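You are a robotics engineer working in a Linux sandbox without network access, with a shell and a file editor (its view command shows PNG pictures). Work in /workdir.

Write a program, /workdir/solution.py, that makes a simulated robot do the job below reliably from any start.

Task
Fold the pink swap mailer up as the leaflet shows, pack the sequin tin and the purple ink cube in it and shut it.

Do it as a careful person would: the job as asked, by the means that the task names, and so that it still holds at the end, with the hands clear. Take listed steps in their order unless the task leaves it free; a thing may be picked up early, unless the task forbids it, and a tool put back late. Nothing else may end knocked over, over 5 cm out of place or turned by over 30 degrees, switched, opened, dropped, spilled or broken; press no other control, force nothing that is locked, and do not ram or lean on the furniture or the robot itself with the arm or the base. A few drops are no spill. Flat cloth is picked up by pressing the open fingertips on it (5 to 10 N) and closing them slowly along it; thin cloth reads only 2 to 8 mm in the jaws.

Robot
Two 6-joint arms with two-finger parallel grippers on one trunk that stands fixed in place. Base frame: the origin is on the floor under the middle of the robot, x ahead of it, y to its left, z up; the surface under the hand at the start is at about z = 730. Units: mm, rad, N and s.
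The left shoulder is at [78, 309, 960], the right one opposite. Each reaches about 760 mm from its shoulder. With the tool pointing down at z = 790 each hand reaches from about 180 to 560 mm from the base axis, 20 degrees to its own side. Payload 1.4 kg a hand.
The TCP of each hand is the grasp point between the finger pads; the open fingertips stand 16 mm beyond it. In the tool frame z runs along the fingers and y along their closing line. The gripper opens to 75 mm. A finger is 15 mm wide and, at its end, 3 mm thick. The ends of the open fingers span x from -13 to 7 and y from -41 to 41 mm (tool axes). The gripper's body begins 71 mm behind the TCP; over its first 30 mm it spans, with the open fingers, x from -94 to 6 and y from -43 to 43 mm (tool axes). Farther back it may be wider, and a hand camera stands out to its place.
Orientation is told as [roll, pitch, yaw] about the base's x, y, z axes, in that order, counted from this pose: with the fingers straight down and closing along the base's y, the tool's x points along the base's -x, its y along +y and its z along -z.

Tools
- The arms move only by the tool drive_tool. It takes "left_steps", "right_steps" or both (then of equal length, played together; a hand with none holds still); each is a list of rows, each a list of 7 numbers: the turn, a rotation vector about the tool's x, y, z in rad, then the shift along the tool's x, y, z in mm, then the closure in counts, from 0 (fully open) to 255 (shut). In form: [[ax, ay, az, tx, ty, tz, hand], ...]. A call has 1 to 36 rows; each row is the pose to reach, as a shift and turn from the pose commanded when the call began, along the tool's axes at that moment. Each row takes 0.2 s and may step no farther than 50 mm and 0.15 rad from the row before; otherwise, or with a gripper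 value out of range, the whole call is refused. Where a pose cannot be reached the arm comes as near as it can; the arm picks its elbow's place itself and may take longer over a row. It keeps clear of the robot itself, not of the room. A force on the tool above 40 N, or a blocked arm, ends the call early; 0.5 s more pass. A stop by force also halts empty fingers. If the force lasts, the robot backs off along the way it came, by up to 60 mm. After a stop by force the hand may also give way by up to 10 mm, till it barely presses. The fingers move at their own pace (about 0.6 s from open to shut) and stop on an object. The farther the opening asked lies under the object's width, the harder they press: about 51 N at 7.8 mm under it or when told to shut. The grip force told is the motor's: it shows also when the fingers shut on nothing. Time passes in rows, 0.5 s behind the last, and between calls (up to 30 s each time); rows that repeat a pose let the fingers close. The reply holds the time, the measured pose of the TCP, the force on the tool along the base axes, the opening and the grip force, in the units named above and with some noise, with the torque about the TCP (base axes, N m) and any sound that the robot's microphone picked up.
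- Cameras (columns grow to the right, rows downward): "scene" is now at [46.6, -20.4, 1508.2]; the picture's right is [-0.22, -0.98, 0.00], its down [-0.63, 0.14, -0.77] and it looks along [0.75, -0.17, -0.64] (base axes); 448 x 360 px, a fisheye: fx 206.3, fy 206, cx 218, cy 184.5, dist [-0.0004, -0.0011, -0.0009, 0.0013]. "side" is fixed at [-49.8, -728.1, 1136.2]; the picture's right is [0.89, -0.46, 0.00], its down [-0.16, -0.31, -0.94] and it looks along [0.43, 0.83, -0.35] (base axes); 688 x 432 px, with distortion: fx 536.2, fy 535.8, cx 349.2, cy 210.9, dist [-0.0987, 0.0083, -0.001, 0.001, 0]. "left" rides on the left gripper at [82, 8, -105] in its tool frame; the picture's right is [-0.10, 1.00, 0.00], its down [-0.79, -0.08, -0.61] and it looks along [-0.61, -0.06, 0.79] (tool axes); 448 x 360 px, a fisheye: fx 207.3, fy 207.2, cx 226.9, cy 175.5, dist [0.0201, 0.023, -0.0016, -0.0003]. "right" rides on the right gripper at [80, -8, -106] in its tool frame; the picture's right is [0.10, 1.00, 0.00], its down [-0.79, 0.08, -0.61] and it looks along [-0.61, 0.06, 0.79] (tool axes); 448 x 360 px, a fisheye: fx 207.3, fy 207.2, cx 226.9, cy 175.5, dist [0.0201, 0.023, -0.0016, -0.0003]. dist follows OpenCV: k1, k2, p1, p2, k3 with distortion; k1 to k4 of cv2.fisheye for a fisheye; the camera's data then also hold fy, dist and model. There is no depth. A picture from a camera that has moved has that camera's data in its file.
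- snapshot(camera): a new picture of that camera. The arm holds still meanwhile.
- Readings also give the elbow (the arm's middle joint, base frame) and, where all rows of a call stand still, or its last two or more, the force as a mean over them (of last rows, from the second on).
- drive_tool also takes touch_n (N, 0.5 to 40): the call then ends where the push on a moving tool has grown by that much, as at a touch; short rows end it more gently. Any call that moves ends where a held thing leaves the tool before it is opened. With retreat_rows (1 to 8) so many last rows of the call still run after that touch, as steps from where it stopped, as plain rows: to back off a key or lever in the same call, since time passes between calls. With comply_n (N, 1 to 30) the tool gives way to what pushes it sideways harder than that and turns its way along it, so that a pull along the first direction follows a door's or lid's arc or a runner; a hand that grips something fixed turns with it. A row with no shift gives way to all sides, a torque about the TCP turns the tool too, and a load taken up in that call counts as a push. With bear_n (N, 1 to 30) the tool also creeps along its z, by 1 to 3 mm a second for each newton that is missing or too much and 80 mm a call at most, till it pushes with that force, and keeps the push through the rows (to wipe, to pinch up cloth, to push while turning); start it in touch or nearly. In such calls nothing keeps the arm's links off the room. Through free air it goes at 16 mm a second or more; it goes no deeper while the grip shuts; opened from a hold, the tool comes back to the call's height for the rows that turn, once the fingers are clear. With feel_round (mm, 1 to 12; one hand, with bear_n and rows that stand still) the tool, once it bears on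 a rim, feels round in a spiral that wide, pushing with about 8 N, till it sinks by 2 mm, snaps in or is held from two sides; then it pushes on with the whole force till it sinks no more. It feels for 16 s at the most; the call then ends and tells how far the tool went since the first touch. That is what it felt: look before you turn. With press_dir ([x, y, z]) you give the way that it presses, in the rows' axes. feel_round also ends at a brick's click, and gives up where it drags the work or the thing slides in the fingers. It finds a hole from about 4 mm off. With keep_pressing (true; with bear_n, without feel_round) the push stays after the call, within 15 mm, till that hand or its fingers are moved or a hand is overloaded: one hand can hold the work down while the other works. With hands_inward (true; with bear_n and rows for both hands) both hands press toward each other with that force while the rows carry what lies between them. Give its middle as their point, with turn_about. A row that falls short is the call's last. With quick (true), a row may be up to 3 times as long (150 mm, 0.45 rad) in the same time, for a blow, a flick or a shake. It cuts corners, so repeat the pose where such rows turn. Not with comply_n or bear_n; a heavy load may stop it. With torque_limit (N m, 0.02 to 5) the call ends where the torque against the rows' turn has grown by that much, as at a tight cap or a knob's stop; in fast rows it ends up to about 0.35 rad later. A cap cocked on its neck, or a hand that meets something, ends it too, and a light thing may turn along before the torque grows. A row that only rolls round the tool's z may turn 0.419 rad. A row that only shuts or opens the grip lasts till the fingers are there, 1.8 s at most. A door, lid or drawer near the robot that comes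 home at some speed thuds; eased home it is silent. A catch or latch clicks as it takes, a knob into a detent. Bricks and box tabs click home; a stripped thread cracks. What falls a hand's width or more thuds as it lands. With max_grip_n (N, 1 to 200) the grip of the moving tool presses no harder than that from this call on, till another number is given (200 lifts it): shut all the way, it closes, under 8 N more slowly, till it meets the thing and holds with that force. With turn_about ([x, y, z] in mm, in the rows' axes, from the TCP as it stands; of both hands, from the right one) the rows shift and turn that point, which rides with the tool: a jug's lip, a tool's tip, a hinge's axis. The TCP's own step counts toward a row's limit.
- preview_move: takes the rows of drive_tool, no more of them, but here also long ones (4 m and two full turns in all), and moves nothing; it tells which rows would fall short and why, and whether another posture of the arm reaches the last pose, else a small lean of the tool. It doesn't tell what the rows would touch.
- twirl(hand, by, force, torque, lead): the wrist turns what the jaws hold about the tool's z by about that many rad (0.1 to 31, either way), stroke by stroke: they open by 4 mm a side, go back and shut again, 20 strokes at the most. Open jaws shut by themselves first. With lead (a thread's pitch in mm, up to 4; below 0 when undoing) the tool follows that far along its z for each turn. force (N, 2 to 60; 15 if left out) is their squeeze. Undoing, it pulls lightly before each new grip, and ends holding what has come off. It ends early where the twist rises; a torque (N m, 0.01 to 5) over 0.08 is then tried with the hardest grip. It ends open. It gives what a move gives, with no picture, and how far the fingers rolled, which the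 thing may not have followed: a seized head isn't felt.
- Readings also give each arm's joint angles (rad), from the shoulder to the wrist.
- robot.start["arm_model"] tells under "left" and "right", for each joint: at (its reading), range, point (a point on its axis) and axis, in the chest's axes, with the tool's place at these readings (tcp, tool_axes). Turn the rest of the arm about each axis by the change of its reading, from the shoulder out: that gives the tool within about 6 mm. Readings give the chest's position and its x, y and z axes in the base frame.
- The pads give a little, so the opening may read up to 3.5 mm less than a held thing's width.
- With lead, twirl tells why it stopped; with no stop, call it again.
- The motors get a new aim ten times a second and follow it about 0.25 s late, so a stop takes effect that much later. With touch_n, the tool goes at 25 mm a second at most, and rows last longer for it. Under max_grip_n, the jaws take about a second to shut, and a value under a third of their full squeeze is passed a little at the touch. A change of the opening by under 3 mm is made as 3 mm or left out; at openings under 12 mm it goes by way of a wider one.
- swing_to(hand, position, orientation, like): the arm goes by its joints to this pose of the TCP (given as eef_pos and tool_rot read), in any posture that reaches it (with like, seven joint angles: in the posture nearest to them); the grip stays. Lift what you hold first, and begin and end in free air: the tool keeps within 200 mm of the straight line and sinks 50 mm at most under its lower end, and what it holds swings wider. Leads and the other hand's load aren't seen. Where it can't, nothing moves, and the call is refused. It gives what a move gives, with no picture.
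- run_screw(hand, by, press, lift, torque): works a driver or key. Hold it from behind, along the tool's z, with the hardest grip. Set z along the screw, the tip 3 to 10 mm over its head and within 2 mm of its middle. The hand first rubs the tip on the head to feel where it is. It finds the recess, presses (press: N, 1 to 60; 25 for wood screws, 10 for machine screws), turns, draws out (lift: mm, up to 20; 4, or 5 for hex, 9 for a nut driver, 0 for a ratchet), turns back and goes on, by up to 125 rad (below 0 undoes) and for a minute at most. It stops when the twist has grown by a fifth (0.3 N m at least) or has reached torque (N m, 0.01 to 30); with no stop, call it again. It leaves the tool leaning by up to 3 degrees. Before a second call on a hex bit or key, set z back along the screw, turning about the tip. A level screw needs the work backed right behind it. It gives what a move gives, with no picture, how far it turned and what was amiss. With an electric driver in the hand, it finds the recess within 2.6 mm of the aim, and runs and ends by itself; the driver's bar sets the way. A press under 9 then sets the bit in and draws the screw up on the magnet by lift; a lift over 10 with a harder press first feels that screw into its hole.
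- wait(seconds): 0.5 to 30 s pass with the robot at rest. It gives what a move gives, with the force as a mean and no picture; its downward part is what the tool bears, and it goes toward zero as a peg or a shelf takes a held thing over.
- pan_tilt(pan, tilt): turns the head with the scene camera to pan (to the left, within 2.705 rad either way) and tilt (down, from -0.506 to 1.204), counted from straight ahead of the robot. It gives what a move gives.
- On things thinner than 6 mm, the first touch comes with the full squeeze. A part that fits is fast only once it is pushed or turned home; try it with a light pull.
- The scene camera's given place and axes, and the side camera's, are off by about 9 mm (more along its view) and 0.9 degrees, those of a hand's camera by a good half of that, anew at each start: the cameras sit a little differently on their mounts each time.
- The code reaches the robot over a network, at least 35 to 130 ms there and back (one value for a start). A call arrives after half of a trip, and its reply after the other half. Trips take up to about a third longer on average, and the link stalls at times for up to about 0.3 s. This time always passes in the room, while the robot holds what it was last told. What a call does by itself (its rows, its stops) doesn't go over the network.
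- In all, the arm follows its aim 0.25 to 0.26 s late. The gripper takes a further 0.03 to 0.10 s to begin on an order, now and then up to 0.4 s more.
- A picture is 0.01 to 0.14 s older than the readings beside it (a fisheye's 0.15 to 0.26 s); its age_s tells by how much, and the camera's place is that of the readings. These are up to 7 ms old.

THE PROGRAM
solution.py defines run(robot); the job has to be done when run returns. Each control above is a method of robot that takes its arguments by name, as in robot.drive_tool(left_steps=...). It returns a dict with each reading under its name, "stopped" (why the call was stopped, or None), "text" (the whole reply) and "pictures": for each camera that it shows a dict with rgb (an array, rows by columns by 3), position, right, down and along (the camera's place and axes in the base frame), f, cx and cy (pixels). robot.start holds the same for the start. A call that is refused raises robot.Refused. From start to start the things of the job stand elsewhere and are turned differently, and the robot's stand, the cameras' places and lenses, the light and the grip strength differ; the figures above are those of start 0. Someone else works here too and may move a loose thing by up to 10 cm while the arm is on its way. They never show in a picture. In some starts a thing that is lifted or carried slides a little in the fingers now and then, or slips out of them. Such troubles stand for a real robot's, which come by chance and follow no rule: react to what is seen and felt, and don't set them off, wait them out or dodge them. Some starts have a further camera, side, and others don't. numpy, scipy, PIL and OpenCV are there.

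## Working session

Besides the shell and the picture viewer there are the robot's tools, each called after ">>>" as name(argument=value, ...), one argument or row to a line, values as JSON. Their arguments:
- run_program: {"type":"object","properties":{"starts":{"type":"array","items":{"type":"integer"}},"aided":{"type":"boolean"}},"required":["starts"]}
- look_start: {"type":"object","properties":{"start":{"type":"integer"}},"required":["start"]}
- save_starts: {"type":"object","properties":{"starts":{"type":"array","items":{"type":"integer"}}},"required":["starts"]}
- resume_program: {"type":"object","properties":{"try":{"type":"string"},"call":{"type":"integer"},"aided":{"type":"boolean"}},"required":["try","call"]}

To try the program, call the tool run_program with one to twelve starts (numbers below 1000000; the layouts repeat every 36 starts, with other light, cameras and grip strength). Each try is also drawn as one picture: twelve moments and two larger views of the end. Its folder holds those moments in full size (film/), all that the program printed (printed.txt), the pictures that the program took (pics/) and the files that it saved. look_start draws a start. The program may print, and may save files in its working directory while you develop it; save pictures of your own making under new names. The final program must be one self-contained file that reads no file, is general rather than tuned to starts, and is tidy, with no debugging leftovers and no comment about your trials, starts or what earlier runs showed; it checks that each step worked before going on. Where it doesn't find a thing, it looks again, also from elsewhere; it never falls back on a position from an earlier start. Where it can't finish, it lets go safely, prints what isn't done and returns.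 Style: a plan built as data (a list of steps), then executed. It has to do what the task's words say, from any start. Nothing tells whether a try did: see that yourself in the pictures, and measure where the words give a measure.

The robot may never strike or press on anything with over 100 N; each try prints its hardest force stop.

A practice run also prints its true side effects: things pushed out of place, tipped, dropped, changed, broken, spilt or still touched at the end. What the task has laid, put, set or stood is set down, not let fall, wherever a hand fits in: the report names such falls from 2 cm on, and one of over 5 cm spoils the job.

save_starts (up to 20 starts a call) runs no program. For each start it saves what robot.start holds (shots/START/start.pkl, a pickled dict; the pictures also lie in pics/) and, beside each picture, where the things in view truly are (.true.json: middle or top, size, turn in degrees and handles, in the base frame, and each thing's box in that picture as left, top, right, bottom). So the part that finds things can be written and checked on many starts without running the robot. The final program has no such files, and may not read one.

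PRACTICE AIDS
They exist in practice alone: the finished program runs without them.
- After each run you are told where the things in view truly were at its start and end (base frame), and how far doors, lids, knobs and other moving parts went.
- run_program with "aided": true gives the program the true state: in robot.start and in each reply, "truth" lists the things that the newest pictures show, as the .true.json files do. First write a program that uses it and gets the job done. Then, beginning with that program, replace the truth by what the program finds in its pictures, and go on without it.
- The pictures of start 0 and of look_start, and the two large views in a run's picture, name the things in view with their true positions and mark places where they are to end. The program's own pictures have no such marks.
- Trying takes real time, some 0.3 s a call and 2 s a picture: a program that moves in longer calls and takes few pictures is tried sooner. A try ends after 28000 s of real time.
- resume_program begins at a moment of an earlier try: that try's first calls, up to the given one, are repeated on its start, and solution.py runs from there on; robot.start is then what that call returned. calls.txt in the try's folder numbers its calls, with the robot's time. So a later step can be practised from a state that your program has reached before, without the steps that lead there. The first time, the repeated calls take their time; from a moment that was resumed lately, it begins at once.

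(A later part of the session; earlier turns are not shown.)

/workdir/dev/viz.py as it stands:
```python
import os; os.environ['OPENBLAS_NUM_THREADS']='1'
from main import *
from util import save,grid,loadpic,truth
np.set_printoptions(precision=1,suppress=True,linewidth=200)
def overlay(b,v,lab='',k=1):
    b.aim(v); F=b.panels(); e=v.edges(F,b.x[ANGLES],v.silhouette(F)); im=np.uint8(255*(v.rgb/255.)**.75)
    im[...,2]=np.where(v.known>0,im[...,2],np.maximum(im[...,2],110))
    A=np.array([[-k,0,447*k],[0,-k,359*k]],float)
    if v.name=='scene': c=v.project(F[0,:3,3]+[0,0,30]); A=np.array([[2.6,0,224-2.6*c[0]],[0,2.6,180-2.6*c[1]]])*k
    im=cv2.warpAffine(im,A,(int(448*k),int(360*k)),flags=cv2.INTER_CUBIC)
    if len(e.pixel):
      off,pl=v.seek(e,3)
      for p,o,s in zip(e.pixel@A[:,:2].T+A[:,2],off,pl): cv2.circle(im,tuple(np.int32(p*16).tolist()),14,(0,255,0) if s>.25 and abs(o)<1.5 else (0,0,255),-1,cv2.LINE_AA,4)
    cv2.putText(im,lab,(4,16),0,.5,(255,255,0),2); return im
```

>>> resume_program(
  try="100_start2039",
  call=283,
  aided=true,
)

```text
start 2039: the program ran to its end; ended at 622 s after 66 calls; force stops 0; side effects: swap box front is still touched; picture: runs/106_start2039/film.png
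truly, at the start (base frame, mm): pink swap mailer middle [477.0, -35.0, 731.0], turned -21.0 degrees; sequin tin middle [533.0, -250.0, 739.0], turned 145.0 degrees; pink swap mailer inside top [479.0, -32.0, 732.0], turned -21.0 degrees; purple ink cube middle [419.0, 236.0, 739.0], turned 174.0 degrees; teal pennant middle [382.0, 585.0, 738.0], turned -90.0 degrees; purple pennant middle [452.0, 560.0, 738.0], turned -90.0 degrees; yellow pennant middle [452.0, 635.0, 738.0], turned -90.0 degrees; pink pennant middle [382.0, 685.0, 738.0], turned -90.0 degrees; letter r sticker middle [522.0, 585.0, 738.0], turned -90.0 degrees; beige release board middle [487.0, 632.0, 732.0], turned -90.0 degrees; letter t sticker middle [592.0, 560.0, 738.0], turned -90.0 degrees; letter c sticker middle [522.0, 685.0, 738.0], turned -90.0 degrees; pink swap mailer left lid wing middle [448.0, 138.0, 731.0], turned to 0.0 degrees (shut 90.0, open 0.0)
truly, at the end (base frame, mm): pink swap mailer middle [430.0, 2.0, 731.0], turned -90.0 degrees; sequin tin middle [551.0, -266.0, 739.0], turned 139.0 degrees; pink swap mailer inside top [434.0, 2.0, 732.0], turned -90.0 degrees; purple ink cube middle [400.0, 333.0, 739.0], turned -175.0 degrees; pink swap mailer right wall top middle [429.0, -77.0, 779.0], turned to 89.2 degrees (shut 90.0, open 0.0); pink swap mailer right front ear middle [400.0, -77.0, 754.0], turned to 89.4 degrees (shut 90.0, open 0.0); pink swap mailer left wall top middle [430.0, 81.0, 779.0], turned to 87.8 degrees (shut 90.0, open 0.0); pink swap mailer front wall middle [378.0, 2.0, 755.0], turned to 88.9 degrees (shut 90.0, open 0.0); pink swap mailer left inner wall middle [430.0, 78.0, 756.0], turned to 91.3 degrees (shut 90.0, open 0.0); pink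 swap mailer left outer wall middle [430.0, 83.0, 755.0], turned to 89.4 degrees (shut 90.0, open 0.0); pink swap mailer right inner wall middle [429.0, -74.0, 756.0], turned to 90.0 degrees (shut 90.0, open 0.0); pink swap mailer right outer wall middle [429.0, -79.0, 755.0], turned to 89.4 degrees (shut 90.0, open 0.0); pink swap mailer right back ear middle [459.0, -77.0, 754.0], turned to 89.4 degrees (shut 90.0, open 0.0); pink swap mailer right lid wing middle [478.0, -88.0, 831.0], turned to 0.2 degrees (shut 90.0, open 0.0); pink swap mailer back wall middle [481.0, 2.0, 755.0], turned to 89.2 degrees (shut 90.0, open 0.0); pink swap mailer left lid wing middle [479.0, 92.0, 831.0], turned to 0.0 degrees (shut 90.0, open 0.0)
truly, parts that move: pink swap mailer left lid wing turns from 90 (shut) to 0 (open) degrees: 0 at the start, 0 to 0 on the way, 0 at the end; pink swap mailer right front ear turns from 90 (shut) to 0 (open) degrees: 85.8 at the start, 85.8 to 90 on the way, 89.4 at the end; pink swap mailer left wall top turns from 90 (shut) to 0 (open) degrees: 87.8 at the start, 87.8 to 87.8 on the way, 87.8 at the end; pink swap mailer left front ear turns from 90 (shut) to 0 (open) degrees: 89.4 at the start, 89.4 to 89.4 on the way, 89.4 at the end; pink swap mailer front wall turns from 90 (shut) to 0 (open) degrees: 90.4 at the start, 88.8 to 90.4 on the way, 88.9 at the end; pink swap mailer left inner wall turns from 90 (shut) to 0 (open) degrees: 91.3 at the start, 91.3 to 91.3 on the way, 91.3 at the end; pink swap mailer left outer wall turns from 90 (shut) to 0 (open) degrees: 89.4 at the start, 89.4 to 89.4 on the way, 89.4 at the end; pink swap mailer right outer wall turns from 90 (shut) to 0 (open) degrees: 0.3 at the start, 0.3 to 90.5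 on the way, 89.4 at the end
311 roll the right side wall over and lock it: the side wall does not roll over
```

```bash
cd /workdir && cut -c1-200 runs/106_start2039/log.txt | tail -40; cat > solution.py <<'E'
import sys; sys.path.insert(0,'/workdir/dev')
import harness
def run(robot): harness.run(robot,resume=('100_start2039',259),until=18)
E
```

```text
283 STEP 18 roll the right side wall over and lock it
284 move let_go:1026 r lag [-0.2 -2.8 -2. ] F [ 0.8  1.3 -0.7] g 1.6
286 move let_go:1031 r lag [-0.1  2.2  1.4] F [-0.3  0.7  0.6] g 23.6
292 look bring_to_station:1446 lrs [0.98] [422.  -2. -91.] d [-8.5  0.1  0.1]  L=5 T=-0 RFE=84/86 RBE=84 
295 look bring_to_station:1451 l [0.95] [423.  -2. -91.] d [-8.2 -0.4  0.1]  L=4/6 T=-0/-1 RFE=86/86 RBE=84/82 
297 move bring_to_station:1454 l lag [ 0.5 -1.2 -2.3] F [-1.2 -0.4  0.6] g 40.0
299 move bring_to_station:1457 l lag [-1.  -3.4 -1.4] F [-0.5  0.5  3.5] g 1.6
302 look bring_to_station:1459 lr [0.95] [424.  -2. -90.] d [-9.  -0.7 -0.4] tilt1 L=4/6 T=-0/-1 RFE=85/86 RBE=86/82 
304 move roll_side:18 l lag [1.4 3.4 3.9] F [-0.7  0.4 -0.8] g 1.6
305 move roll_side:19 r lag [-0.5  1.9  1.4] F [ 0.  -0.7 -0.3] g 0.0
306 move roll_side:20 l lag [-0.3  2.4 -0.5] F [-1.1  0.2  4.7] g 1.6 r lag [-1.   0.7  2.8] F [ 1.6  1.1 -0.9] g 0.0
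307 move roll_side:26 r lag [-1.4  0.7  2.1] F [ 1.7 -1.8  0.7] g 29.8
309 look roll_side:27 r [0.93] [420.   1. -90.] d [-7.4  0.6 -0.2]  L=4/6 T=0 RFE=83/90! RBE=84/90 RO=90/90 RT=8/6 RI=5/6 
310 move roll_side:30 r lag [-21.  -14.5  -5.9] F [7.1 2.4 3.4] g 32.2
311 move roll_side:33 r lag [ 1.8  1.2 -2.2] F [-0.4 -0.9  0.1] g 0.0
311 PRINT roll the right side wall over and lock it: the side wall does not roll over
312 move let_go:1031 r lag [ 0.7 -0.4  2. ] F [-0.6  0.5 -1. ] g 0.0
313 move let_go:1026 l lag [-0.7  1.1 -1.1] F [ 0.3 -0.5  0.7] g 1.6
315 move let_go:1031 l lag [-1.   1.3  1.4] F [-0.1 -0.  -1. ] g 23.6
321 look carry_out:1832 lrs [0.94] [419.   1. -90.] d [-8.1  0.6 -0.3]  L=4 T=2 RFE=91 RBE=91 RO=50/48 RT=16/20 RI=1/1 
324 look bring_to_station:1446 lrs [0.96] [419.   1. -90.] d [-8.   0.9 -0.4]  L=4 T=2 RFE=91 RBE=91 RO=51/48 RT=16/20 RI=1/1 
327 look bring_to_station:1451 l [0.97] [420.   0. -90.] d [-7.4  0.3 -0.3]  L=3/4 T=2/2 RFE=92/86 RBE=91/85 RO=51/48 RT=16 RI=2 
329 move bring_to_station:1454 l lag [-0.5 -0.  -2.1] F [-0.5  0.1  0.9] g 40.0
331 move bring_to_station:1457 l lag [ 0.  -0.1 -1.7] F [-0.2 -0.5  3.2] g 1.6
334 look bring_to_station:1459 lr [0.91] [419.   0. -90.] d [-9.2  0.4  0.8]  L=4/4 T=2/2 RFE=92/86 RBE=90/85 RO=52/48 RT=13/20! RI=1 
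336 move roll_side:26 r lag [ 1.   1.3 -0.3] F [ 0.7 -1.2  0.4] g 30.4
338 look roll_side:27 r [0.91] [420.   2. -90.] d [-8.1  1.6  0.8]  L=3/4 T=2 RFE=91/89 RBE=90/89 RO=87/86 RT=12/24! RI=10/2! 
339 move roll_side:30 r lag [1.9 3.2 2.1] F [-0.5 -1.1  0.8] g 33.4
340 move roll_side:36 r lag [ 0.3 -2.5 -4.5] F [ 0.6 -0.5  2.8] g 25.6
341 move roll_side:39 r lag [ 1.1 -5.1 -5. ] F [-0.1 -0.   1.4] g 5.8
343 HEARD click
343 move roll_side:41 r lag [ 0.7 -1.3 -1.1] F [ 0.5  0.4 11.4] g 6.4
344 move let_go:1026 r lag [ 1.3 -4.9 -4.1] F [-1.2 -0.8  1.8] g 6.2
346 move let_go:1031 r lag [ 0.3 -1.4  0.4] F [ 0.7  1.5 -0.7] g 28.4
349 look roll_side:46 lr [0.86] [421.   4. -90.] d [-8.6  1.9 -0.2]  L=3 T=2 
349 END sim 622 real 159 cpu 6 pics 19
```

>>> resume_program(
  try="100_start2039",
  call=259,
  aided=true,
)

```text
start 2039: the program ran to its end; ended at 576 s after 61 calls; force stops 0; side effects: swap box front is still touched; picture: runs/107_start2039/film.png
truly, at the start (base frame, mm): pink swap mailer middle [477.0, -35.0, 731.0], turned -21.0 degrees; sequin tin middle [533.0, -250.0, 739.0], turned 145.0 degrees; pink swap mailer inside top [479.0, -32.0, 732.0], turned -21.0 degrees; purple ink cube middle [419.0, 236.0, 739.0], turned 174.0 degrees; teal pennant middle [382.0, 585.0, 738.0], turned -90.0 degrees; purple pennant middle [452.0, 560.0, 738.0], turned -90.0 degrees; yellow pennant middle [452.0, 635.0, 738.0], turned -90.0 degrees; pink pennant middle [382.0, 685.0, 738.0], turned -90.0 degrees; letter r sticker middle [522.0, 585.0, 738.0], turned -90.0 degrees; beige release board middle [487.0, 632.0, 732.0], turned -90.0 degrees; letter t sticker middle [592.0, 560.0, 738.0], turned -90.0 degrees; letter c sticker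 middle [522.0, 685.0, 738.0], turned -90.0 degrees; pink swap mailer left lid wing middle [448.0, 138.0, 731.0], turned to 0.0 degrees (shut 90.0, open 0.0)
truly, at the end (base frame, mm): pink swap mailer middle [429.0, 1.0, 731.0], turned -90.0 degrees; sequin tin middle [551.0, -266.0, 739.0], turned 139.0 degrees; pink swap mailer inside top [433.0, 1.0, 732.0], turned -90.0 degrees; purple ink cube middle [400.0, 333.0, 739.0], turned -175.0 degrees; pink swap mailer left front ear middle [399.0, 80.0, 754.0], turned to 89.4 degrees (shut 90.0, open 0.0); pink swap mailer right wall top middle [428.0, -78.0, 779.0], turned to 88.9 degrees (shut 90.0, open 0.0); pink swap mailer right front ear middle [399.0, -77.0, 754.0], turned to 89.4 degrees (shut 90.0, open 0.0); pink swap mailer left wall top middle [429.0, 80.0, 779.0], turned to 89.2 degrees (shut 90.0, open 0.0); pink swap mailer left inner wall middle [429.0, 77.0, 756.0], turned to 90.0 degrees (shut 90.0, open 0.0); pink swap mailer left outer wall middle [429.0, 82.0, 755.0], turned to 89.4 degrees (shut 90.0, open 0.0); pink swap mailer front wall middle [377.0, 1.0, 755.0], turned to 89.1 degrees (shut 90.0, open 0.0); pink swap mailer right inner wall middle [428.0, -75.0, 756.0], turned to 90.3 degrees (shut 90.0, open 0.0); pink swap mailer right outer wall middle [428.0, -80.0, 755.0], turned to 89.4 degrees (shut 90.0, open 0.0); pink swap mailer left back ear middle [458.0, 80.0, 754.0], turned to 89.4 degrees (shut 90.0, open 0.0); pink swap mailer right back ear middle [458.0, -78.0, 754.0], turned to 89.4 degrees (shut 90.0, open 0.0); pink swap mailer right lid wing middle [475.0, -89.0, 831.0], turned to 0.2 degrees (shut 90.0, open 0.0)
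truly, parts that move: pink swap mailer left lid wing turns from 90 (shut) to 0 (open) degrees: 0 at the start, 0 to 0.1 on the way, 0.1 at the end; pink swap mailer front wall turns from 90 (shut) to 0 (open) degrees: 0 at the start, 0 to 91.5 on the way, 89.1 at the end; pink swap mailer left front ear turns from 90 (shut) to 0 (open) degrees: -0 at the start, -0 to 155.4 on the way, 89.4 at the end; pink swap mailer right front ear turns from 90 (shut) to 0 (open) degrees: -0 at the start, -0 to 154.3 on the way, 89.4 at the end; pink swap mailer tuck flap turns from 90 (shut) to 0 (open) degrees: -0 at the start, -12 to 23.4 on the way, -0.7 at the end; pink swap mailer left back ear turns from 90 (shut) to 0 (open) degrees: 0 at the start, -30.4 to 146.2 on the way, 89.4 at the end; pink swap mailer left outer wall turns from 90 (shut) to 0 (open) degrees: -0 at the start, -0 to 90.5 on the way, 89.4 at the end; pink swap mailer left wall top turns from 90 (shut) to 0 (open) degrees: -0 at the start, -0.2 to 101.5 on the way, 89.2 at the end
```

```bash
cd /workdir && cp dev/main.py solution.py; grep -v let_go runs/107_start2039/log.txt | cut -c1-160
```

```text
259 STEP 17 roll the left side wall over and lock it
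261 move straighten_back:1503 l lag [2.  2.9 1.9] F [-0.5  2.4 -0.6] g 0.0
262 move straighten_back:1504 l lag [-0.7  0.8 -1. ] F [-0.4 -2.   0.6] g 0.0
265 look straighten_back:1505 lr [0.99] [417.   0. -90.] d [-8.2  0.1 -0.2]  F=94/91 B=92/92 L=5/6 T=-0 LFE=90 LBE=86/81 RFE=84/86 RBE=85/82 
267 move roll_side:1525 r lag [ 2.1 -0.8  1.1] F [-0.3  1.6 -0.9] g 1.6
268 move roll_side:1526 l lag [4.  1.6 2.1] F [-2.6  1.3 -0.4] g 0.0
269 move roll_side:1527 r lag [ 0.9 -0.1 -1. ] F [ 2.3 -0.3  2.9] g 1.6 l lag [2.7 0.6 2.5] F [-2.3  1.1 -0.6] g 0.0
270 move roll_side:1533 l lag [-0.5  3.7  0.7] F [-0.9 -0.1  0. ] g 29.8
272 look roll_side:1534 l [0.96] [417.  -2. -90.] d [-10.7  -1.9  -0.4]  F=93/91 B=86 L=2 T=-1 LFE=90/90 LBE=82/90! LO=91/90 LT=7/7 LI=3/6 RFE=85/86 RBE=84/82 
273 move roll_side:1537 l lag [-2.   5.9  2.4] F [-0.3 -0.2  2.6] g 32.8
274 move roll_side:1543 l lag [-0.1 -0.7 -3. ] F [-0.3 -0.6  1.1] g 26.0
275 move roll_side:1546 l lag [-0.8 -3.5 -2.8] F [-0.4 -1.4  2.3] g 5.8
277 HEARD click
277 move roll_side:1548 l lag [-1.6  1.7  0.7] F [ 1.   0.3 11.9] g 6.2
283 look roll_side:1553 lr [0.9] [420.  -2. -91.] d [-9.6  0.2  0.3]  L=5 T=-1 RFE=84/86 RBE=84/82 
283 STEP 18 roll the right side wall over and lock it
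292 look bring_to_station:1446 lrs [0.98] [422.  -2. -91.] d [-7.8 -0.6  0.2]  L=5 T=-1 RFE=85/86 RBE=84 
295 look bring_to_station:1451 l [0.95] [422.  -2. -91.] d [-7.9 -0.7  0.3]  L=5/6 T=-1/-1 RFE=86/86 RBE=84/82 
297 move bring_to_station:1454 l lag [ 0.7 -1.  -1.6] F [-0.6 -0.2  0.5] g 40.0
299 move bring_to_station:1457 l lag [-0.4 -2.6 -0.4] F [-0.3  1.2  3.2] g 1.6
302 look bring_to_station:1459 lr [0.96] [423.  -2. -90.] d [-9.  -0.5 -0.3] tilt1 L=5/6 T=-1/-1 RFE=85/86 RBE=86/82 
304 move roll_side:1525 l lag [1.1 2.8 4. ] F [-0.   0.2 -1.4] g 1.6
305 move roll_side:1526 r lag [0.5 2.7 1.2] F [0.4 0.7 1.2] g 0.0
306 move roll_side:1527 l lag [ 0.7  1.7 -0.1] F [-1.6 -0.8  2.5] g 1.6 r lag [-0.9  0.7  3. ] F [ 0.9  1.5 -0.2] g 0.0
307 move roll_side:1533 r lag [-1.4  2.3  3.5] F [ 0.2  0.6 -0.7] g 30.0
309 look roll_side:1534 r [0.94] [420.   1. -90.] d [-7.3  1.1 -0.1]  L=4 T=-1 RFE=84/90 RBE=84/90 RO=90/90 RT=7/6 RI=5/5 
310 move roll_side:1537 r lag [0.9 2.9 1.2] F [-0.2  0.4  2. ] g 33.0
311 move roll_side:1543 r lag [ 0.4 -1.9 -3.3] F [-0.6 -0.5  1.3] g 26.2
312 move roll_side:1546 r lag [ 0.4 -3.3 -3.7] F [ 0.7 -0.4  1.7] g 5.8
314 HEARD click
314 move roll_side:1548 r lag [ 0.1  0.3 -0.5] F [-1.   1.1 11.7] g 6.2
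320 look roll_side:1553 lr [0.93] [420.   3. -90.] d [-8.8  1.6  0.1]  L=5 T=0 
320 END sim 576 real 204 cpu 5 pics 14
```

```bash
cd /workdir && cp dev/main.py solution.py && cp dev/main.py dev/sol_108.py; python3 -c "print([(n,n%36) for n in range(4056,4056+37*12,37)])"
```

```text
[(4056, 24), (4093, 25), (4130, 26), (4167, 27), (4204, 28), (4241, 29), (4278, 30), (4315, 31), (4352, 32), (4389, 33), (4426, 34), (4463, 35)]
```

>>> run_program(
  starts=[4056,4093,4130,4167,4204,4241,4278,4315,4352,4389,4426,4463],
)

```text
start 4056: the program ran to its end; ended at 1003 s after 520 calls; force stops 0; side effects: none; picture: runs/108_start4056/film.png
truly, at the start (base frame, mm): pink swap mailer middle [556.0, -187.0, 731.0], turned 51.0 degrees; sequin tin middle [635.0, -370.0, 739.0], turned 170.0 degrees; pink swap mailer inside top [553.0, -185.0, 732.0], turned 51.0 degrees; purple ink cube middle [453.0, 155.0, 739.0], turned 139.0 degrees; pink swap mailer tuck flap middle [385.0, -50.0, 731.0], turned to -0.0 degrees (shut 90.0, open 0.0); pink swap mailer lid middle [440.0, -94.0, 731.0], turned to -0.0 degrees (shut 90.0, open 0.0); pink swap mailer left lid wing middle [382.0, -163.0, 731.0], turned to 0.0 degrees (shut 90.0, open 0.0); pink swap mailer right lid wing middle [495.0, -23.0, 731.0], turned to 0.0 degrees (shut 90.0, open 0.0); pink swap mailer back wall middle [498.0, -140.0, 731.0], turned to -0.0 degrees (shut 90.0, open 0.0); pink swap mailer left back ear middle [436.0, -220.0, 731.0], turned to 0.0 degrees (shut 90.0, open 0.0); pink swap mailer right back ear middle [562.0, -63.0, 731.0], turned to 0.0 degrees (shut 90.0, open 0.0); pink swap mailer left inner wall middle [458.0, -310.0, 731.0], turned to -0.0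 degrees (shut 90.0, open 0.0); pink swap mailer left outer wall middle [491.0, -269.0, 731.0], turned to -0.0 degrees (shut 90.0, open 0.0); pink swap mailer right outer wall middle [622.0, -106.0, 731.0], turned to -0.0 degrees (shut 90.0, open 0.0); pink swap mailer left wall top middle [474.0, -290.0, 731.0], turned to -0.0 degrees (shut 90.0, open 0.0); pink swap mailer right wall top middle [639.0, -85.0, 731.0], turned to -0.0 degrees (shut 90.0, open 0.0)
truly, at the end (base frame, mm): pink swap mailer middle [428.0, 6.0, 731.0], turned -93.0 degrees; sequin tin middle [414.0, -19.0, 741.0], turned -176.0 degrees; pink swap mailer inside top [432.0, 6.0, 732.0], turned -93.0 degrees; purple ink cube middle [425.0, 31.0, 741.0], turned 177.0 degrees; teal pennant middle [432.0, 435.0, 738.0], turned -90.0 degrees; pink pennant middle [432.0, 535.0, 738.0], turned -90.0 degrees; purple pennant middle [502.0, 410.0, 738.0], turned -90.0 degrees; yellow pennant middle [502.0, 485.0, 738.0], turned -90.0 degrees; beige release board middle [537.0, 482.0, 732.0], turned -90.0 degrees; letter r sticker middle [572.0, 435.0, 738.0], turned -90.0 degrees; letter c sticker middle [572.0, 535.0, 738.0], turned -90.0 degrees; pink swap mailer left wall top middle [432.0, 85.0, 779.0], turned to 88.8 degrees (shut 90.0, open 0.0); pink swap mailer left front ear middle [403.0, 86.0, 754.0], turned to 89.4 degrees (shut 90.0, open 0.0); pink swap mailer left outer wall middle [432.0, 87.0, 755.0], turned to 89.4 degrees (shut 90.0, open 0.0); pink swap mailer right wall top middle [424.0, -72.0, 779.0], turned to 88.3 degrees (shut 90.0, open 0.0); pink swap mailer left inner wall middle [432.0, 82.0, 756.0], turned to 90.3 degrees (shut 90.0, open 0.0)
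truly, parts that move: pink swap mailer tuck flap turns from 90 (shut) to 0 (open) degrees: -0 at the start, -9.8 to 119.7 on the way, 88.6 at the end; pink swap mailer lid turns from 90 (shut) to 0 (open) degrees: -0 at the start, -34.5 to 90.9 on the way, 90.9 at the end; pink swap mailer left lid wing turns from 90 (shut) to 0 (open) degrees: 0 at the start, 0 to 165.5 on the way, 96.8 at the end; pink swap mailer right lid wing turns from 90 (shut) to 0 (open) degrees: 0 at the start, 0 to 162 on the way, 94.7 at the end; pink swap mailer back wall turns from 90 (shut) to 0 (open) degrees: -0 at the start, -0.1 to 157 on the way, 91.4 at the end; pink swap mailer left back ear turns from 90 (shut) to 0 (open) degrees: 0 at the start, -57.7 to 146 on the way, 89.4 at the end; pink swap mailer right back ear turns from 90 (shut) to 0 (open) degrees: 0 at the start, -56.9 to 146.5 on the way, 89.4 at the end; pink swap mailer left inner wall turns from 90 (shut) to 0 (open) degrees: -0 at the start, -0.1 to 108.5 on the way, 90.3 at the end
The mailer is folded, packed and shut.

start 4093: the program ran to its end; ended at 1058 s after 573 calls; force stops 0; side effects: none; picture: runs/108_start4093/film.png
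truly, at the start (base frame, mm): pink swap mailer middle [363.0, 35.0, 731.0], turned -172.0 degrees; sequin tin middle [439.0, -299.0, 739.0], turned 161.0 degrees; pink swap mailer inside top [364.0, 31.0, 732.0], turned -172.0 degrees; purple ink cube middle [401.0, 377.0, 739.0], turned 115.0 degrees; teal pennant middle [332.0, 535.0, 738.0], turned -90.0 degrees; purple pennant middle [402.0, 510.0, 738.0], turned -90.0 degrees; pink pennant middle [332.0, 635.0, 738.0], turned -90.0 degrees; beige release board middle [437.0, 582.0, 732.0], turned -90.0 degrees; letter r sticker middle [472.0, 535.0, 738.0], turned -90.0 degrees; pink swap mailer tuck flap middle [395.0, -183.0, 731.0], turned to -0.0 degrees (shut 90.0, open 0.0); letter t sticker middle [542.0, 510.0, 738.0], turned -90.0 degrees; letter u sticker middle [542.0, 585.0, 738.0], turned -90.0 degrees; pink swap mailer right lid wing middle [296.0, -128.0, 731.0], turned to 0.0 degrees (shut 90.0, open 0.0); pink swap mailer lid middle [385.0, -113.0, 731.0], turned to -0.0 degrees (shut 90.0, open 0.0)
truly, at the end (base frame, mm): pink swap mailer middle [451.0, 7.0, 731.0], turned -100.0 degrees; sequin tin middle [441.0, -21.0, 741.0], turned 145.0 degrees; pink swap mailer inside top [455.0, 6.0, 732.0], turned -100.0 degrees; purple ink cube middle [450.0, 29.0, 741.0], turned -102.0 degrees; teal pennant middle [332.0, 535.0, 738.0], turned -90.0 degrees; purple pennant middle [402.0, 510.0, 738.0], turned -90.0 degrees; yellow pennant middle [402.0, 585.0, 738.0], turned -90.0 degrees; letter r sticker middle [472.0, 535.0, 738.0], turned -90.0 degrees; beige release board middle [437.0, 582.0, 732.0], turned -90.0 degrees; pink pennant middle [332.0, 635.0, 738.0], turned -90.0 degrees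; letter t sticker middle [542.0, 510.0, 738.0], turned -90.0 degrees; letter c sticker middle [472.0, 635.0, 738.0], turned -90.0 degrees; letter u sticker middle [542.0, 585.0, 738.0], turned -90.0 degrees; pink swap mailer left front ear middle [436.0, 89.0, 754.0], turned to 89.4 degrees (shut 90.0, open 0.0); pink swap mailer right wall top middle [437.0, -71.0, 779.0], turned to 87.9 degrees (shut 90.0, open 0.0); pink swap mailer left wall top middle [465.0, 84.0, 779.0], turned to 88.1 degrees (shut 90.0, open 0.0)
truly, parts that move: pink swap mailer tuck flap turns from 90 (shut) to 0 (open) degrees: -0 at the start, -11.8 to 122.7 on the way, 88.5 at the end; pink swap mailer right lid wing turns from 90 (shut) to 0 (open) degrees: 0 at the start, 0 to 161.8 on the way, 94.6 at the end; pink swap mailer lid turns from 90 (shut) to 0 (open) degrees: -0 at the start, -39.1 to 91 on the way, 91 at the end; pink swap mailer left lid wing turns from 90 (shut) to 0 (open) degrees: 0 at the start, 0 to 164.5 on the way, 96.2 at the end; pink swap mailer right back ear turns from 90 (shut) to 0 (open) degrees: 0 at the start, -57.6 to 144.9 on the way, 89.4 at the end; pink swap mailer front wall turns from 90 (shut) to 0 (open) degrees: 0 at the start, 0 to 91 on the way, 89.1 at the end; pink swap mailer right front ear turns from 90 (shut) to 0 (open) degrees: -0 at the start, -0 to 155.9 on the way, 89.4 at the end; pink swap mailer left outer wall turns from 90 (shut) to 0 (open) degrees: -0 at the start, -0 to 90.5 on the way, 89.4 at the end
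pack the ink cube: it did not come out as it should
The mailer is folded, packed and shut.

start 4130: the program ran to its end; ended at 960 s after 522 calls; force stops 0; side effects: none; picture: runs/108_start4130/film.png
truly, at the start (base frame, mm): pink swap mailer middle [462.0, -137.0, 731.0], turned -116.0 degrees; sequin tin middle [380.0, -430.0, 739.0], turned 127.0 degrees; pink swap mailer inside top [465.0, -139.0, 732.0], turned -116.0 degrees; purple ink cube middle [427.0, 117.0, 739.0], turned 5.0 degrees; pink swap mailer right front ear middle [352.0, -195.0, 731.0], turned to -0.0 degrees (shut 90.0, open 0.0); pink swap mailer right inner wall middle [393.0, -279.0, 731.0], turned to -0.0 degrees (shut 90.0, open 0.0); pink swap mailer right wall top middle [404.0, -255.0, 731.0], turned to -0.0 degrees (shut 90.0, open 0.0); pink swap mailer right outer wall middle [416.0, -232.0, 731.0], turned to -0.0 degrees (shut 90.0, open 0.0); teal pennant middle [332.0, 435.0, 738.0], turned -90.0 degrees; purple pennant middle [402.0, 410.0, 738.0], turned -90.0 degrees; pink swap mailer front wall middle [395.0, -105.0, 731.0], turned to 0.0 degrees (shut 90.0, open 0.0); yellow pennant middle [402.0, 485.0, 738.0], turned -90.0 degrees; pink swap mailer right back ear middle [484.0, -260.0, 731.0], turned to 0.0 degrees (shut 90.0, open 0.0); pink pennant middle [332.0, 535.0, 738.0], turned -90.0 degrees; beige release board middle [437.0, 482.0, 732.0], turned -90.0 degrees; letter r sticker middle [472.0, 435.0, 738.0], turned -90.0 degrees
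truly, at the end (base frame, mm): pink swap mailer middle [419.0, 4.0, 731.0], turned -93.0 degrees; sequin tin middle [412.0, -21.0, 741.0], turned 142.0 degrees; pink swap mailer inside top [423.0, 4.0, 732.0], turned -93.0 degrees; purple ink cube middle [426.0, 29.0, 741.0], turned -2.0 degrees; teal pennant middle [332.0, 435.0, 738.0], turned -90.0 degrees; purple pennant middle [402.0, 410.0, 738.0], turned -90.0 degrees; yellow pennant middle [402.0, 485.0, 738.0], turned -90.0 degrees; pink pennant middle [332.0, 535.0, 738.0], turned -90.0 degrees; beige release board middle [437.0, 482.0, 732.0], turned -90.0 degrees; letter r sticker middle [472.0, 435.0, 738.0], turned -90.0 degrees; letter c sticker middle [472.0, 535.0, 738.0], turned -90.0 degrees; letter t sticker middle [542.0, 410.0, 738.0], turned -90.0 degrees; letter u sticker middle [542.0, 485.0, 738.0], turned -90.0 degrees; pink swap mailer left wall top middle [424.0, 82.0, 779.0], turned to 88.2 degrees (shut 90.0, open 0.0); pink swap mailer left front ear middle [395.0, 84.0, 754.0], turned to 89.4 degrees (shut 90.0, open 0.0); pink swap mailer right wall top middle [415.0, -75.0, 779.0], turned to 89.2 degrees (shut 90.0, open 0.0)
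truly, parts that move: pink swap mailer right front ear turns from 90 (shut) to 0 (open) degrees: -0 at the start, -0 to 156 on the way, 89.4 at the end; pink swap mailer right inner wall turns from 90 (shut) to 0 (open) degrees: -0 at the start, -0 to 99.6 on the way, 90 at the end; pink swap mailer right wall top turns from 90 (shut) to 0 (open) degrees: -0 at the start, -0 to 103.3 on the way, 89.2 at the end; pink swap mailer right outer wall turns from 90 (shut) to 0 (open) degrees: -0 at the start, -0 to 90.5 on the way, 89.4 at the end; pink swap mailer front wall turns from 90 (shut) to 0 (open) degrees: 0 at the start, 0 to 91.2 on the way, 89.1 at the end; pink swap mailer right back ear turns from 90 (shut) to 0 (open) degrees: 0 at the start, -59.3 to 149 on the way, 89.4 at the end; pink swap mailer left front ear turns from 90 (shut) to 0 (open) degrees: -0 at the start, -0 to 156.7 on the way, 89.4 at the end; pink swap mailer left outer wall turns from 90 (shut) to 0 (open) degrees: -0 at the start, -0 to 90.5 on the way, 89.4 at the end
The mailer is folded, packed and shut.

start 4167: the program ran to its end; ended at 969 s after 512 calls; force stops 0; side effects: none; picture: runs/108_start4167/film.png
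truly, at the start (base frame, mm): pink swap mailer middle [518.0, -6.0, 731.0], turned 136.0 degrees; sequin tin middle [459.0, -359.0, 739.0], turned -91.0 degrees; pink swap mailer inside top [515.0, -9.0, 732.0], turned 136.0 degrees; purple ink cube middle [519.0, 186.0, 739.0], turned -39.0 degrees; pink swap mailer tuck flap middle [364.0, -163.0, 731.0], turned to -0.0 degrees (shut 90.0, open 0.0); pink swap mailer lid middle [413.0, -112.0, 731.0], turned to -0.0 degrees (shut 90.0, open 0.0); pink swap mailer left lid wing middle [476.0, -177.0, 731.0], turned to 0.0 degrees (shut 90.0, open 0.0); teal pennant middle [482.0, 485.0, 738.0], turned -90.0 degrees; pink swap mailer right lid wing middle [348.0, -51.0, 731.0], turned to 0.0 degrees (shut 90.0, open 0.0); pink pennant middle [482.0, 585.0, 738.0], turned -90.0 degrees; pink swap mailer back wall middle [465.0, -60.0, 731.0], turned to -0.0 degrees (shut 90.0, open 0.0); pink swap mailer left back ear middle [538.0, -129.0, 731.0], turned to 0.0 degrees (shut 90.0, open 0.0); pink swap mailer right back ear middle [395.0, 12.0, 731.0], turned to 0.0 degrees (shut 90.0, open 0.0); yellow pennant middle [552.0, 535.0, 738.0], turned -90.0 degrees; purple pennant middle [552.0, 460.0, 738.0], turned -90.0 degrees; beige release board middle [587.0, 532.0, 732.0], turned -90.0 degrees
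truly, at the end (base frame, mm): pink swap mailer middle [425.0, 9.0, 731.0], turned -90.0 degrees; sequin tin middle [411.0, -18.0, 741.0], turned -82.0 degrees; pink swap mailer inside top [429.0, 9.0, 732.0], turned -90.0 degrees; purple ink cube middle [426.0, 33.0, 741.0], turned 0.0 degrees; teal pennant middle [482.0, 485.0, 738.0], turned -90.0 degrees; purple pennant middle [552.0, 460.0, 738.0], turned -90.0 degrees; pink pennant middle [482.0, 585.0, 738.0], turned -90.0 degrees; yellow pennant middle [552.0, 535.0, 738.0], turned -90.0 degrees; pink swap mailer left wall top middle [425.0, 88.0, 779.0], turned to 88.7 degrees (shut 90.0, open 0.0); beige release board middle [587.0, 532.0, 732.0], turned -90.0 degrees; pink swap mailer left front ear middle [396.0, 87.0, 754.0], turned to 89.4 degrees (shut 90.0, open 0.0); pink swap mailer left outer wall middle [425.0, 90.0, 755.0], turned to 89.4 degrees (shut 90.0, open 0.0); pink swap mailer left inner wall middle [425.0, 85.0, 756.0], turned to 90.4 degrees (shut 90.0, open 0.0); letter r sticker middle [622.0, 485.0, 738.0], turned -90.0 degrees; pink swap mailer left lid wing middle [424.0, 80.0, 759.0], turned to 93.6 degrees (shut 90.0, open 0.0); pink swap mailer right wall top middle [425.0, -70.0, 779.0], turned to 88.4 degrees (shut 90.0, open 0.0)
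truly, parts that move: pink swap mailer tuck flap turns from 90 (shut) to 0 (open) degrees: -0 at the start, -10.8 to 121.4 on the way, 88.5 at the end; pink swap mailer lid turns from 90 (shut) to 0 (open) degrees: -0 at the start, -36.5 to 91 on the way, 90.9 at the end; pink swap mailer left lid wing turns from 90 (shut) to 0 (open) degrees: 0 at the start, 0 to 160.2 on the way, 93.6 at the end; pink swap mailer right lid wing turns from 90 (shut) to 0 (open) degrees: 0 at the start, 0 to 161.1 on the way, 94.1 at the end; pink swap mailer back wall turns from 90 (shut) to 0 (open) degrees: -0 at the start, -0.1 to 157.8 on the way, 91.4 at the end; pink swap mailer left back ear turns from 90 (shut) to 0 (open) degrees: 0 at the start, -61.3 to 150.4 on the way, 89.4 at the end; pink swap mailer right back ear turns from 90 (shut) to 0 (open) degrees: 0 at the start, -59 to 145.7 on the way, 89.4 at the end; pink swap mailer left outer wall turns from 90 (shut) to 0 (open) degrees: -0 at the start, -0 to 90.3 on the way, 89.4 at the end
The mailer is folded, packed and shut.

start 4204: the program ran to its end; ended at 944 s after 516 calls; force stops 0; side effects: none; picture: runs/108_start4204/film.png
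truly, at the start (base frame, mm): pink swap mailer middle [439.0, 38.0, 731.0], turned 100.0 degrees; sequin tin middle [486.0, -278.0, 739.0], turned -21.0 degrees; pink swap mailer inside top [435.0, 38.0, 732.0], turned 100.0 degrees; purple ink cube middle [502.0, 332.0, 739.0], turned 163.0 degrees; pink swap mailer left lid wing middle [306.0, -76.0, 731.0], turned to 0.0 degrees (shut 90.0, open 0.0); pink swap mailer left back ear middle [384.0, -73.0, 731.0], turned to 0.0 degrees (shut 90.0, open 0.0); pink swap mailer lid middle [292.0, 13.0, 731.0], turned to -0.0 degrees (shut 90.0, open 0.0); pink swap mailer left wall top middle [461.0, -91.0, 731.0], turned to -0.0 degrees (shut 90.0, open 0.0); pink swap mailer left inner wall middle [466.0, -116.0, 731.0], turned to -0.0 degrees (shut 90.0, open 0.0); pink swap mailer left outer wall middle [457.0, -65.0, 731.0], turned to -0.0 degrees (shut 90.0, open 0.0); pink swap mailer tuck flap middle [223.0, 1.0, 731.0], turned to -0.0 degrees (shut 90.0, open 0.0); pink swap mailer back wall middle [365.0, 25.0, 731.0], turned to -0.0 degrees (shut 90.0, open 0.0); teal pennant middle [282.0, 585.0, 738.0], turned -90.0 degrees; purple pennant middle [352.0, 560.0, 738.0], turned -90.0 degrees; pink swap mailer left front ear middle [528.0, -48.0, 731.0], turned to -0.0 degrees (shut 90.0, open 0.0); pink swap mailer right lid wing middle [275.0, 101.0, 731.0], turned to 0.0 degrees (shut 90.0, open 0.0)
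truly, at the end (base frame, mm): pink swap mailer middle [423.0, 12.0, 731.0], turned -93.0 degrees; sequin tin middle [420.0, -15.0, 741.0], turned -33.0 degrees; pink swap mailer inside top [427.0, 11.0, 732.0], turned -93.0 degrees; purple ink cube middle [424.0, 34.0, 741.0], turned 177.0 degrees; purple pennant middle [352.0, 560.0, 738.0], turned -90.0 degrees; teal pennant middle [282.0, 585.0, 738.0], turned -90.0 degrees; letter r sticker middle [422.0, 585.0, 738.0], turned -90.0 degrees; yellow pennant middle [352.0, 635.0, 738.0], turned -90.0 degrees; letter t sticker middle [492.0, 560.0, 738.0], turned -90.0 degrees; beige release board middle [387.0, 632.0, 732.0], turned -90.0 degrees; pink pennant middle [282.0, 685.0, 738.0], turned -90.0 degrees; letter u sticker middle [492.0, 635.0, 738.0], turned -90.0 degrees; letter c sticker middle [422.0, 685.0, 738.0], turned -90.0 degrees; pink swap mailer left wall top middle [426.0, 90.0, 779.0], turned to 88.7 degrees (shut 90.0, open 0.0); pink swap mailer left front ear middle [397.0, 91.0, 754.0], turned to 89.4 degrees (shut 90.0, open 0.0); pink swap mailer left outer wall middle [426.0, 92.0, 755.0], turned to 89.4 degrees (shut 90.0, open 0.0)
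truly, parts that move: pink swap mailer left lid wing turns from 90 (shut) to 0 (open) degrees: 0 at the start, 0 to 165.5 on the way, 96.8 at the end; pink swap mailer left back ear turns from 90 (shut) to 0 (open) degrees: 0 at the start, -62.6 to 147.1 on the way, 89.4 at the end; pink swap mailer lid turns from 90 (shut) to 0 (open) degrees: -0 at the start, -41.1 to 90.9 on the way, 90.9 at the end; pink swap mailer left wall top turns from 90 (shut) to 0 (open) degrees: -0 at the start, -1 to 102.3 on the way, 88.7 at the end; pink swap mailer left inner wall turns from 90 (shut) to 0 (open) degrees: -0 at the start, -0.8 to 107.3 on the way, 90.4 at the end; pink swap mailer left outer wall turns from 90 (shut) to 0 (open) degrees: -0 at the start, -0 to 90.5 on the way, 89.4 at the end; pink swap mailer tuck flap turns from 90 (shut) to 0 (open) degrees: -0 at the start, -10.2 to 124.6 on the way, 88.6 at the end; pink swap mailer back wall turns from 90 (shut) to 0 (open) degrees: -0 at the start, -0.1 to 158.1 on the way, 91.5 at the end
The mailer is folded, packed and shut.

start 4241: the program ran to its end; ended at 979 s after 514 calls; force stops 0; side effects: none; picture: runs/108_start4241/film.png
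truly, at the start (base frame, mm): pink swap mailer middle [465.0, -80.0, 731.0], turned -84.0 degrees; sequin tin middle [578.0, -253.0, 739.0], turned 176.0 degrees; pink swap mailer inside top [469.0, -80.0, 732.0], turned -84.0 degrees; purple ink cube middle [473.0, 266.0, 739.0], turned 49.0 degrees; teal pennant middle [382.0, 535.0, 738.0], turned -90.0 degrees; purple pennant middle [452.0, 510.0, 738.0], turned -90.0 degrees; pink pennant middle [382.0, 635.0, 738.0], turned -90.0 degrees; yellow pennant middle [452.0, 585.0, 738.0], turned -90.0 degrees; beige release board middle [487.0, 582.0, 732.0], turned -90.0 degrees; letter r sticker middle [522.0, 535.0, 738.0], turned -90.0 degrees; letter c sticker middle [522.0, 635.0, 738.0], turned -90.0 degrees; letter t sticker middle [592.0, 510.0, 738.0], turned -90.0 degrees; pink swap mailer right front ear middle [402.0, -187.0, 731.0], turned to -0.0 degrees (shut 90.0, open 0.0); pink swap mailer right inner wall middle [481.0, -236.0, 731.0], turned to -0.0 degrees (shut 90.0, open 0.0); letter u sticker middle [592.0, 585.0, 738.0], turned -90.0 degrees; pink swap mailer right wall top middle [478.0, -211.0, 731.0], turned to -0.0 degrees (shut 90.0, open 0.0)
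truly, at the end (base frame, mm): pink swap mailer middle [421.0, 14.0, 731.0], turned -90.0 degrees; sequin tin middle [403.0, -14.0, 741.0], turned 171.0 degrees; pink swap mailer inside top [425.0, 14.0, 732.0], turned -90.0 degrees; purple ink cube middle [416.0, 38.0, 741.0], turned 88.0 degrees; teal pennant middle [382.0, 535.0, 738.0], turned -90.0 degrees; purple pennant middle [452.0, 510.0, 738.0], turned -90.0 degrees; yellow pennant middle [452.0, 585.0, 738.0], turned -90.0 degrees; pink pennant middle [382.0, 635.0, 738.0], turned -90.0 degrees; letter r sticker middle [522.0, 535.0, 738.0], turned -90.0 degrees; beige release board middle [487.0, 582.0, 732.0], turned -90.0 degrees; pink swap mailer left wall top middle [422.0, 92.0, 779.0], turned to 87.9 degrees (shut 90.0, open 0.0); letter t sticker middle [592.0, 510.0, 738.0], turned -90.0 degrees; pink swap mailer left front ear middle [392.0, 92.0, 754.0], turned to 89.4 degrees (shut 90.0, open 0.0); letter c sticker middle [522.0, 635.0, 738.0], turned -90.0 degrees; pink swap mailer left outer wall middle [422.0, 95.0, 755.0], turned to 89.4 degrees (shut 90.0, open 0.0); pink swap mailer left inner wall middle [422.0, 89.0, 756.0], turned to 91.3 degrees (shut 90.0, open 0.0)
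truly, parts that move: pink swap mailer right front ear turns from 90 (shut) to 0 (open) degrees: -0 at the start, -0.3 to 151.4 on the way, 89.4 at the end; pink swap mailer right inner wall turns from 90 (shut) to 0 (open) degrees: -0 at the start, -0 to 108.3 on the way, 91.1 at the end; pink swap mailer right wall top turns from 90 (shut) to 0 (open) degrees: -0 at the start, -0 to 102.8 on the way, 88.1 at the end; pink swap mailer right outer wall turns from 90 (shut) to 0 (open) degrees: -0 at the start, -0 to 90.3 on the way, 89.4 at the end; pink swap mailer front wall turns from 90 (shut) to 0 (open) degrees: 0 at the start, 0 to 91.5 on the way, 89.1 at the end; pink swap mailer right back ear turns from 90 (shut) to 0 (open) degrees: 0 at the start, -56.9 to 146.2 on the way, 89.4 at the end; pink swap mailer left front ear turns from 90 (shut) to 0 (open) degrees: -0 at the start, -0 to 155.8 on the way, 89.4 at the end; pink swap mailer left outer wall turns from 90 (shut) to 0 (open) degrees: -0 at the start, -0 to 90.4 on the way, 89.4 at the end
The mailer is folded, packed and shut.

start 4278: the program ran to its end; ended at 990 s after 528 calls; force stops 0; side effects: none; picture: runs/108_start4278/film.png
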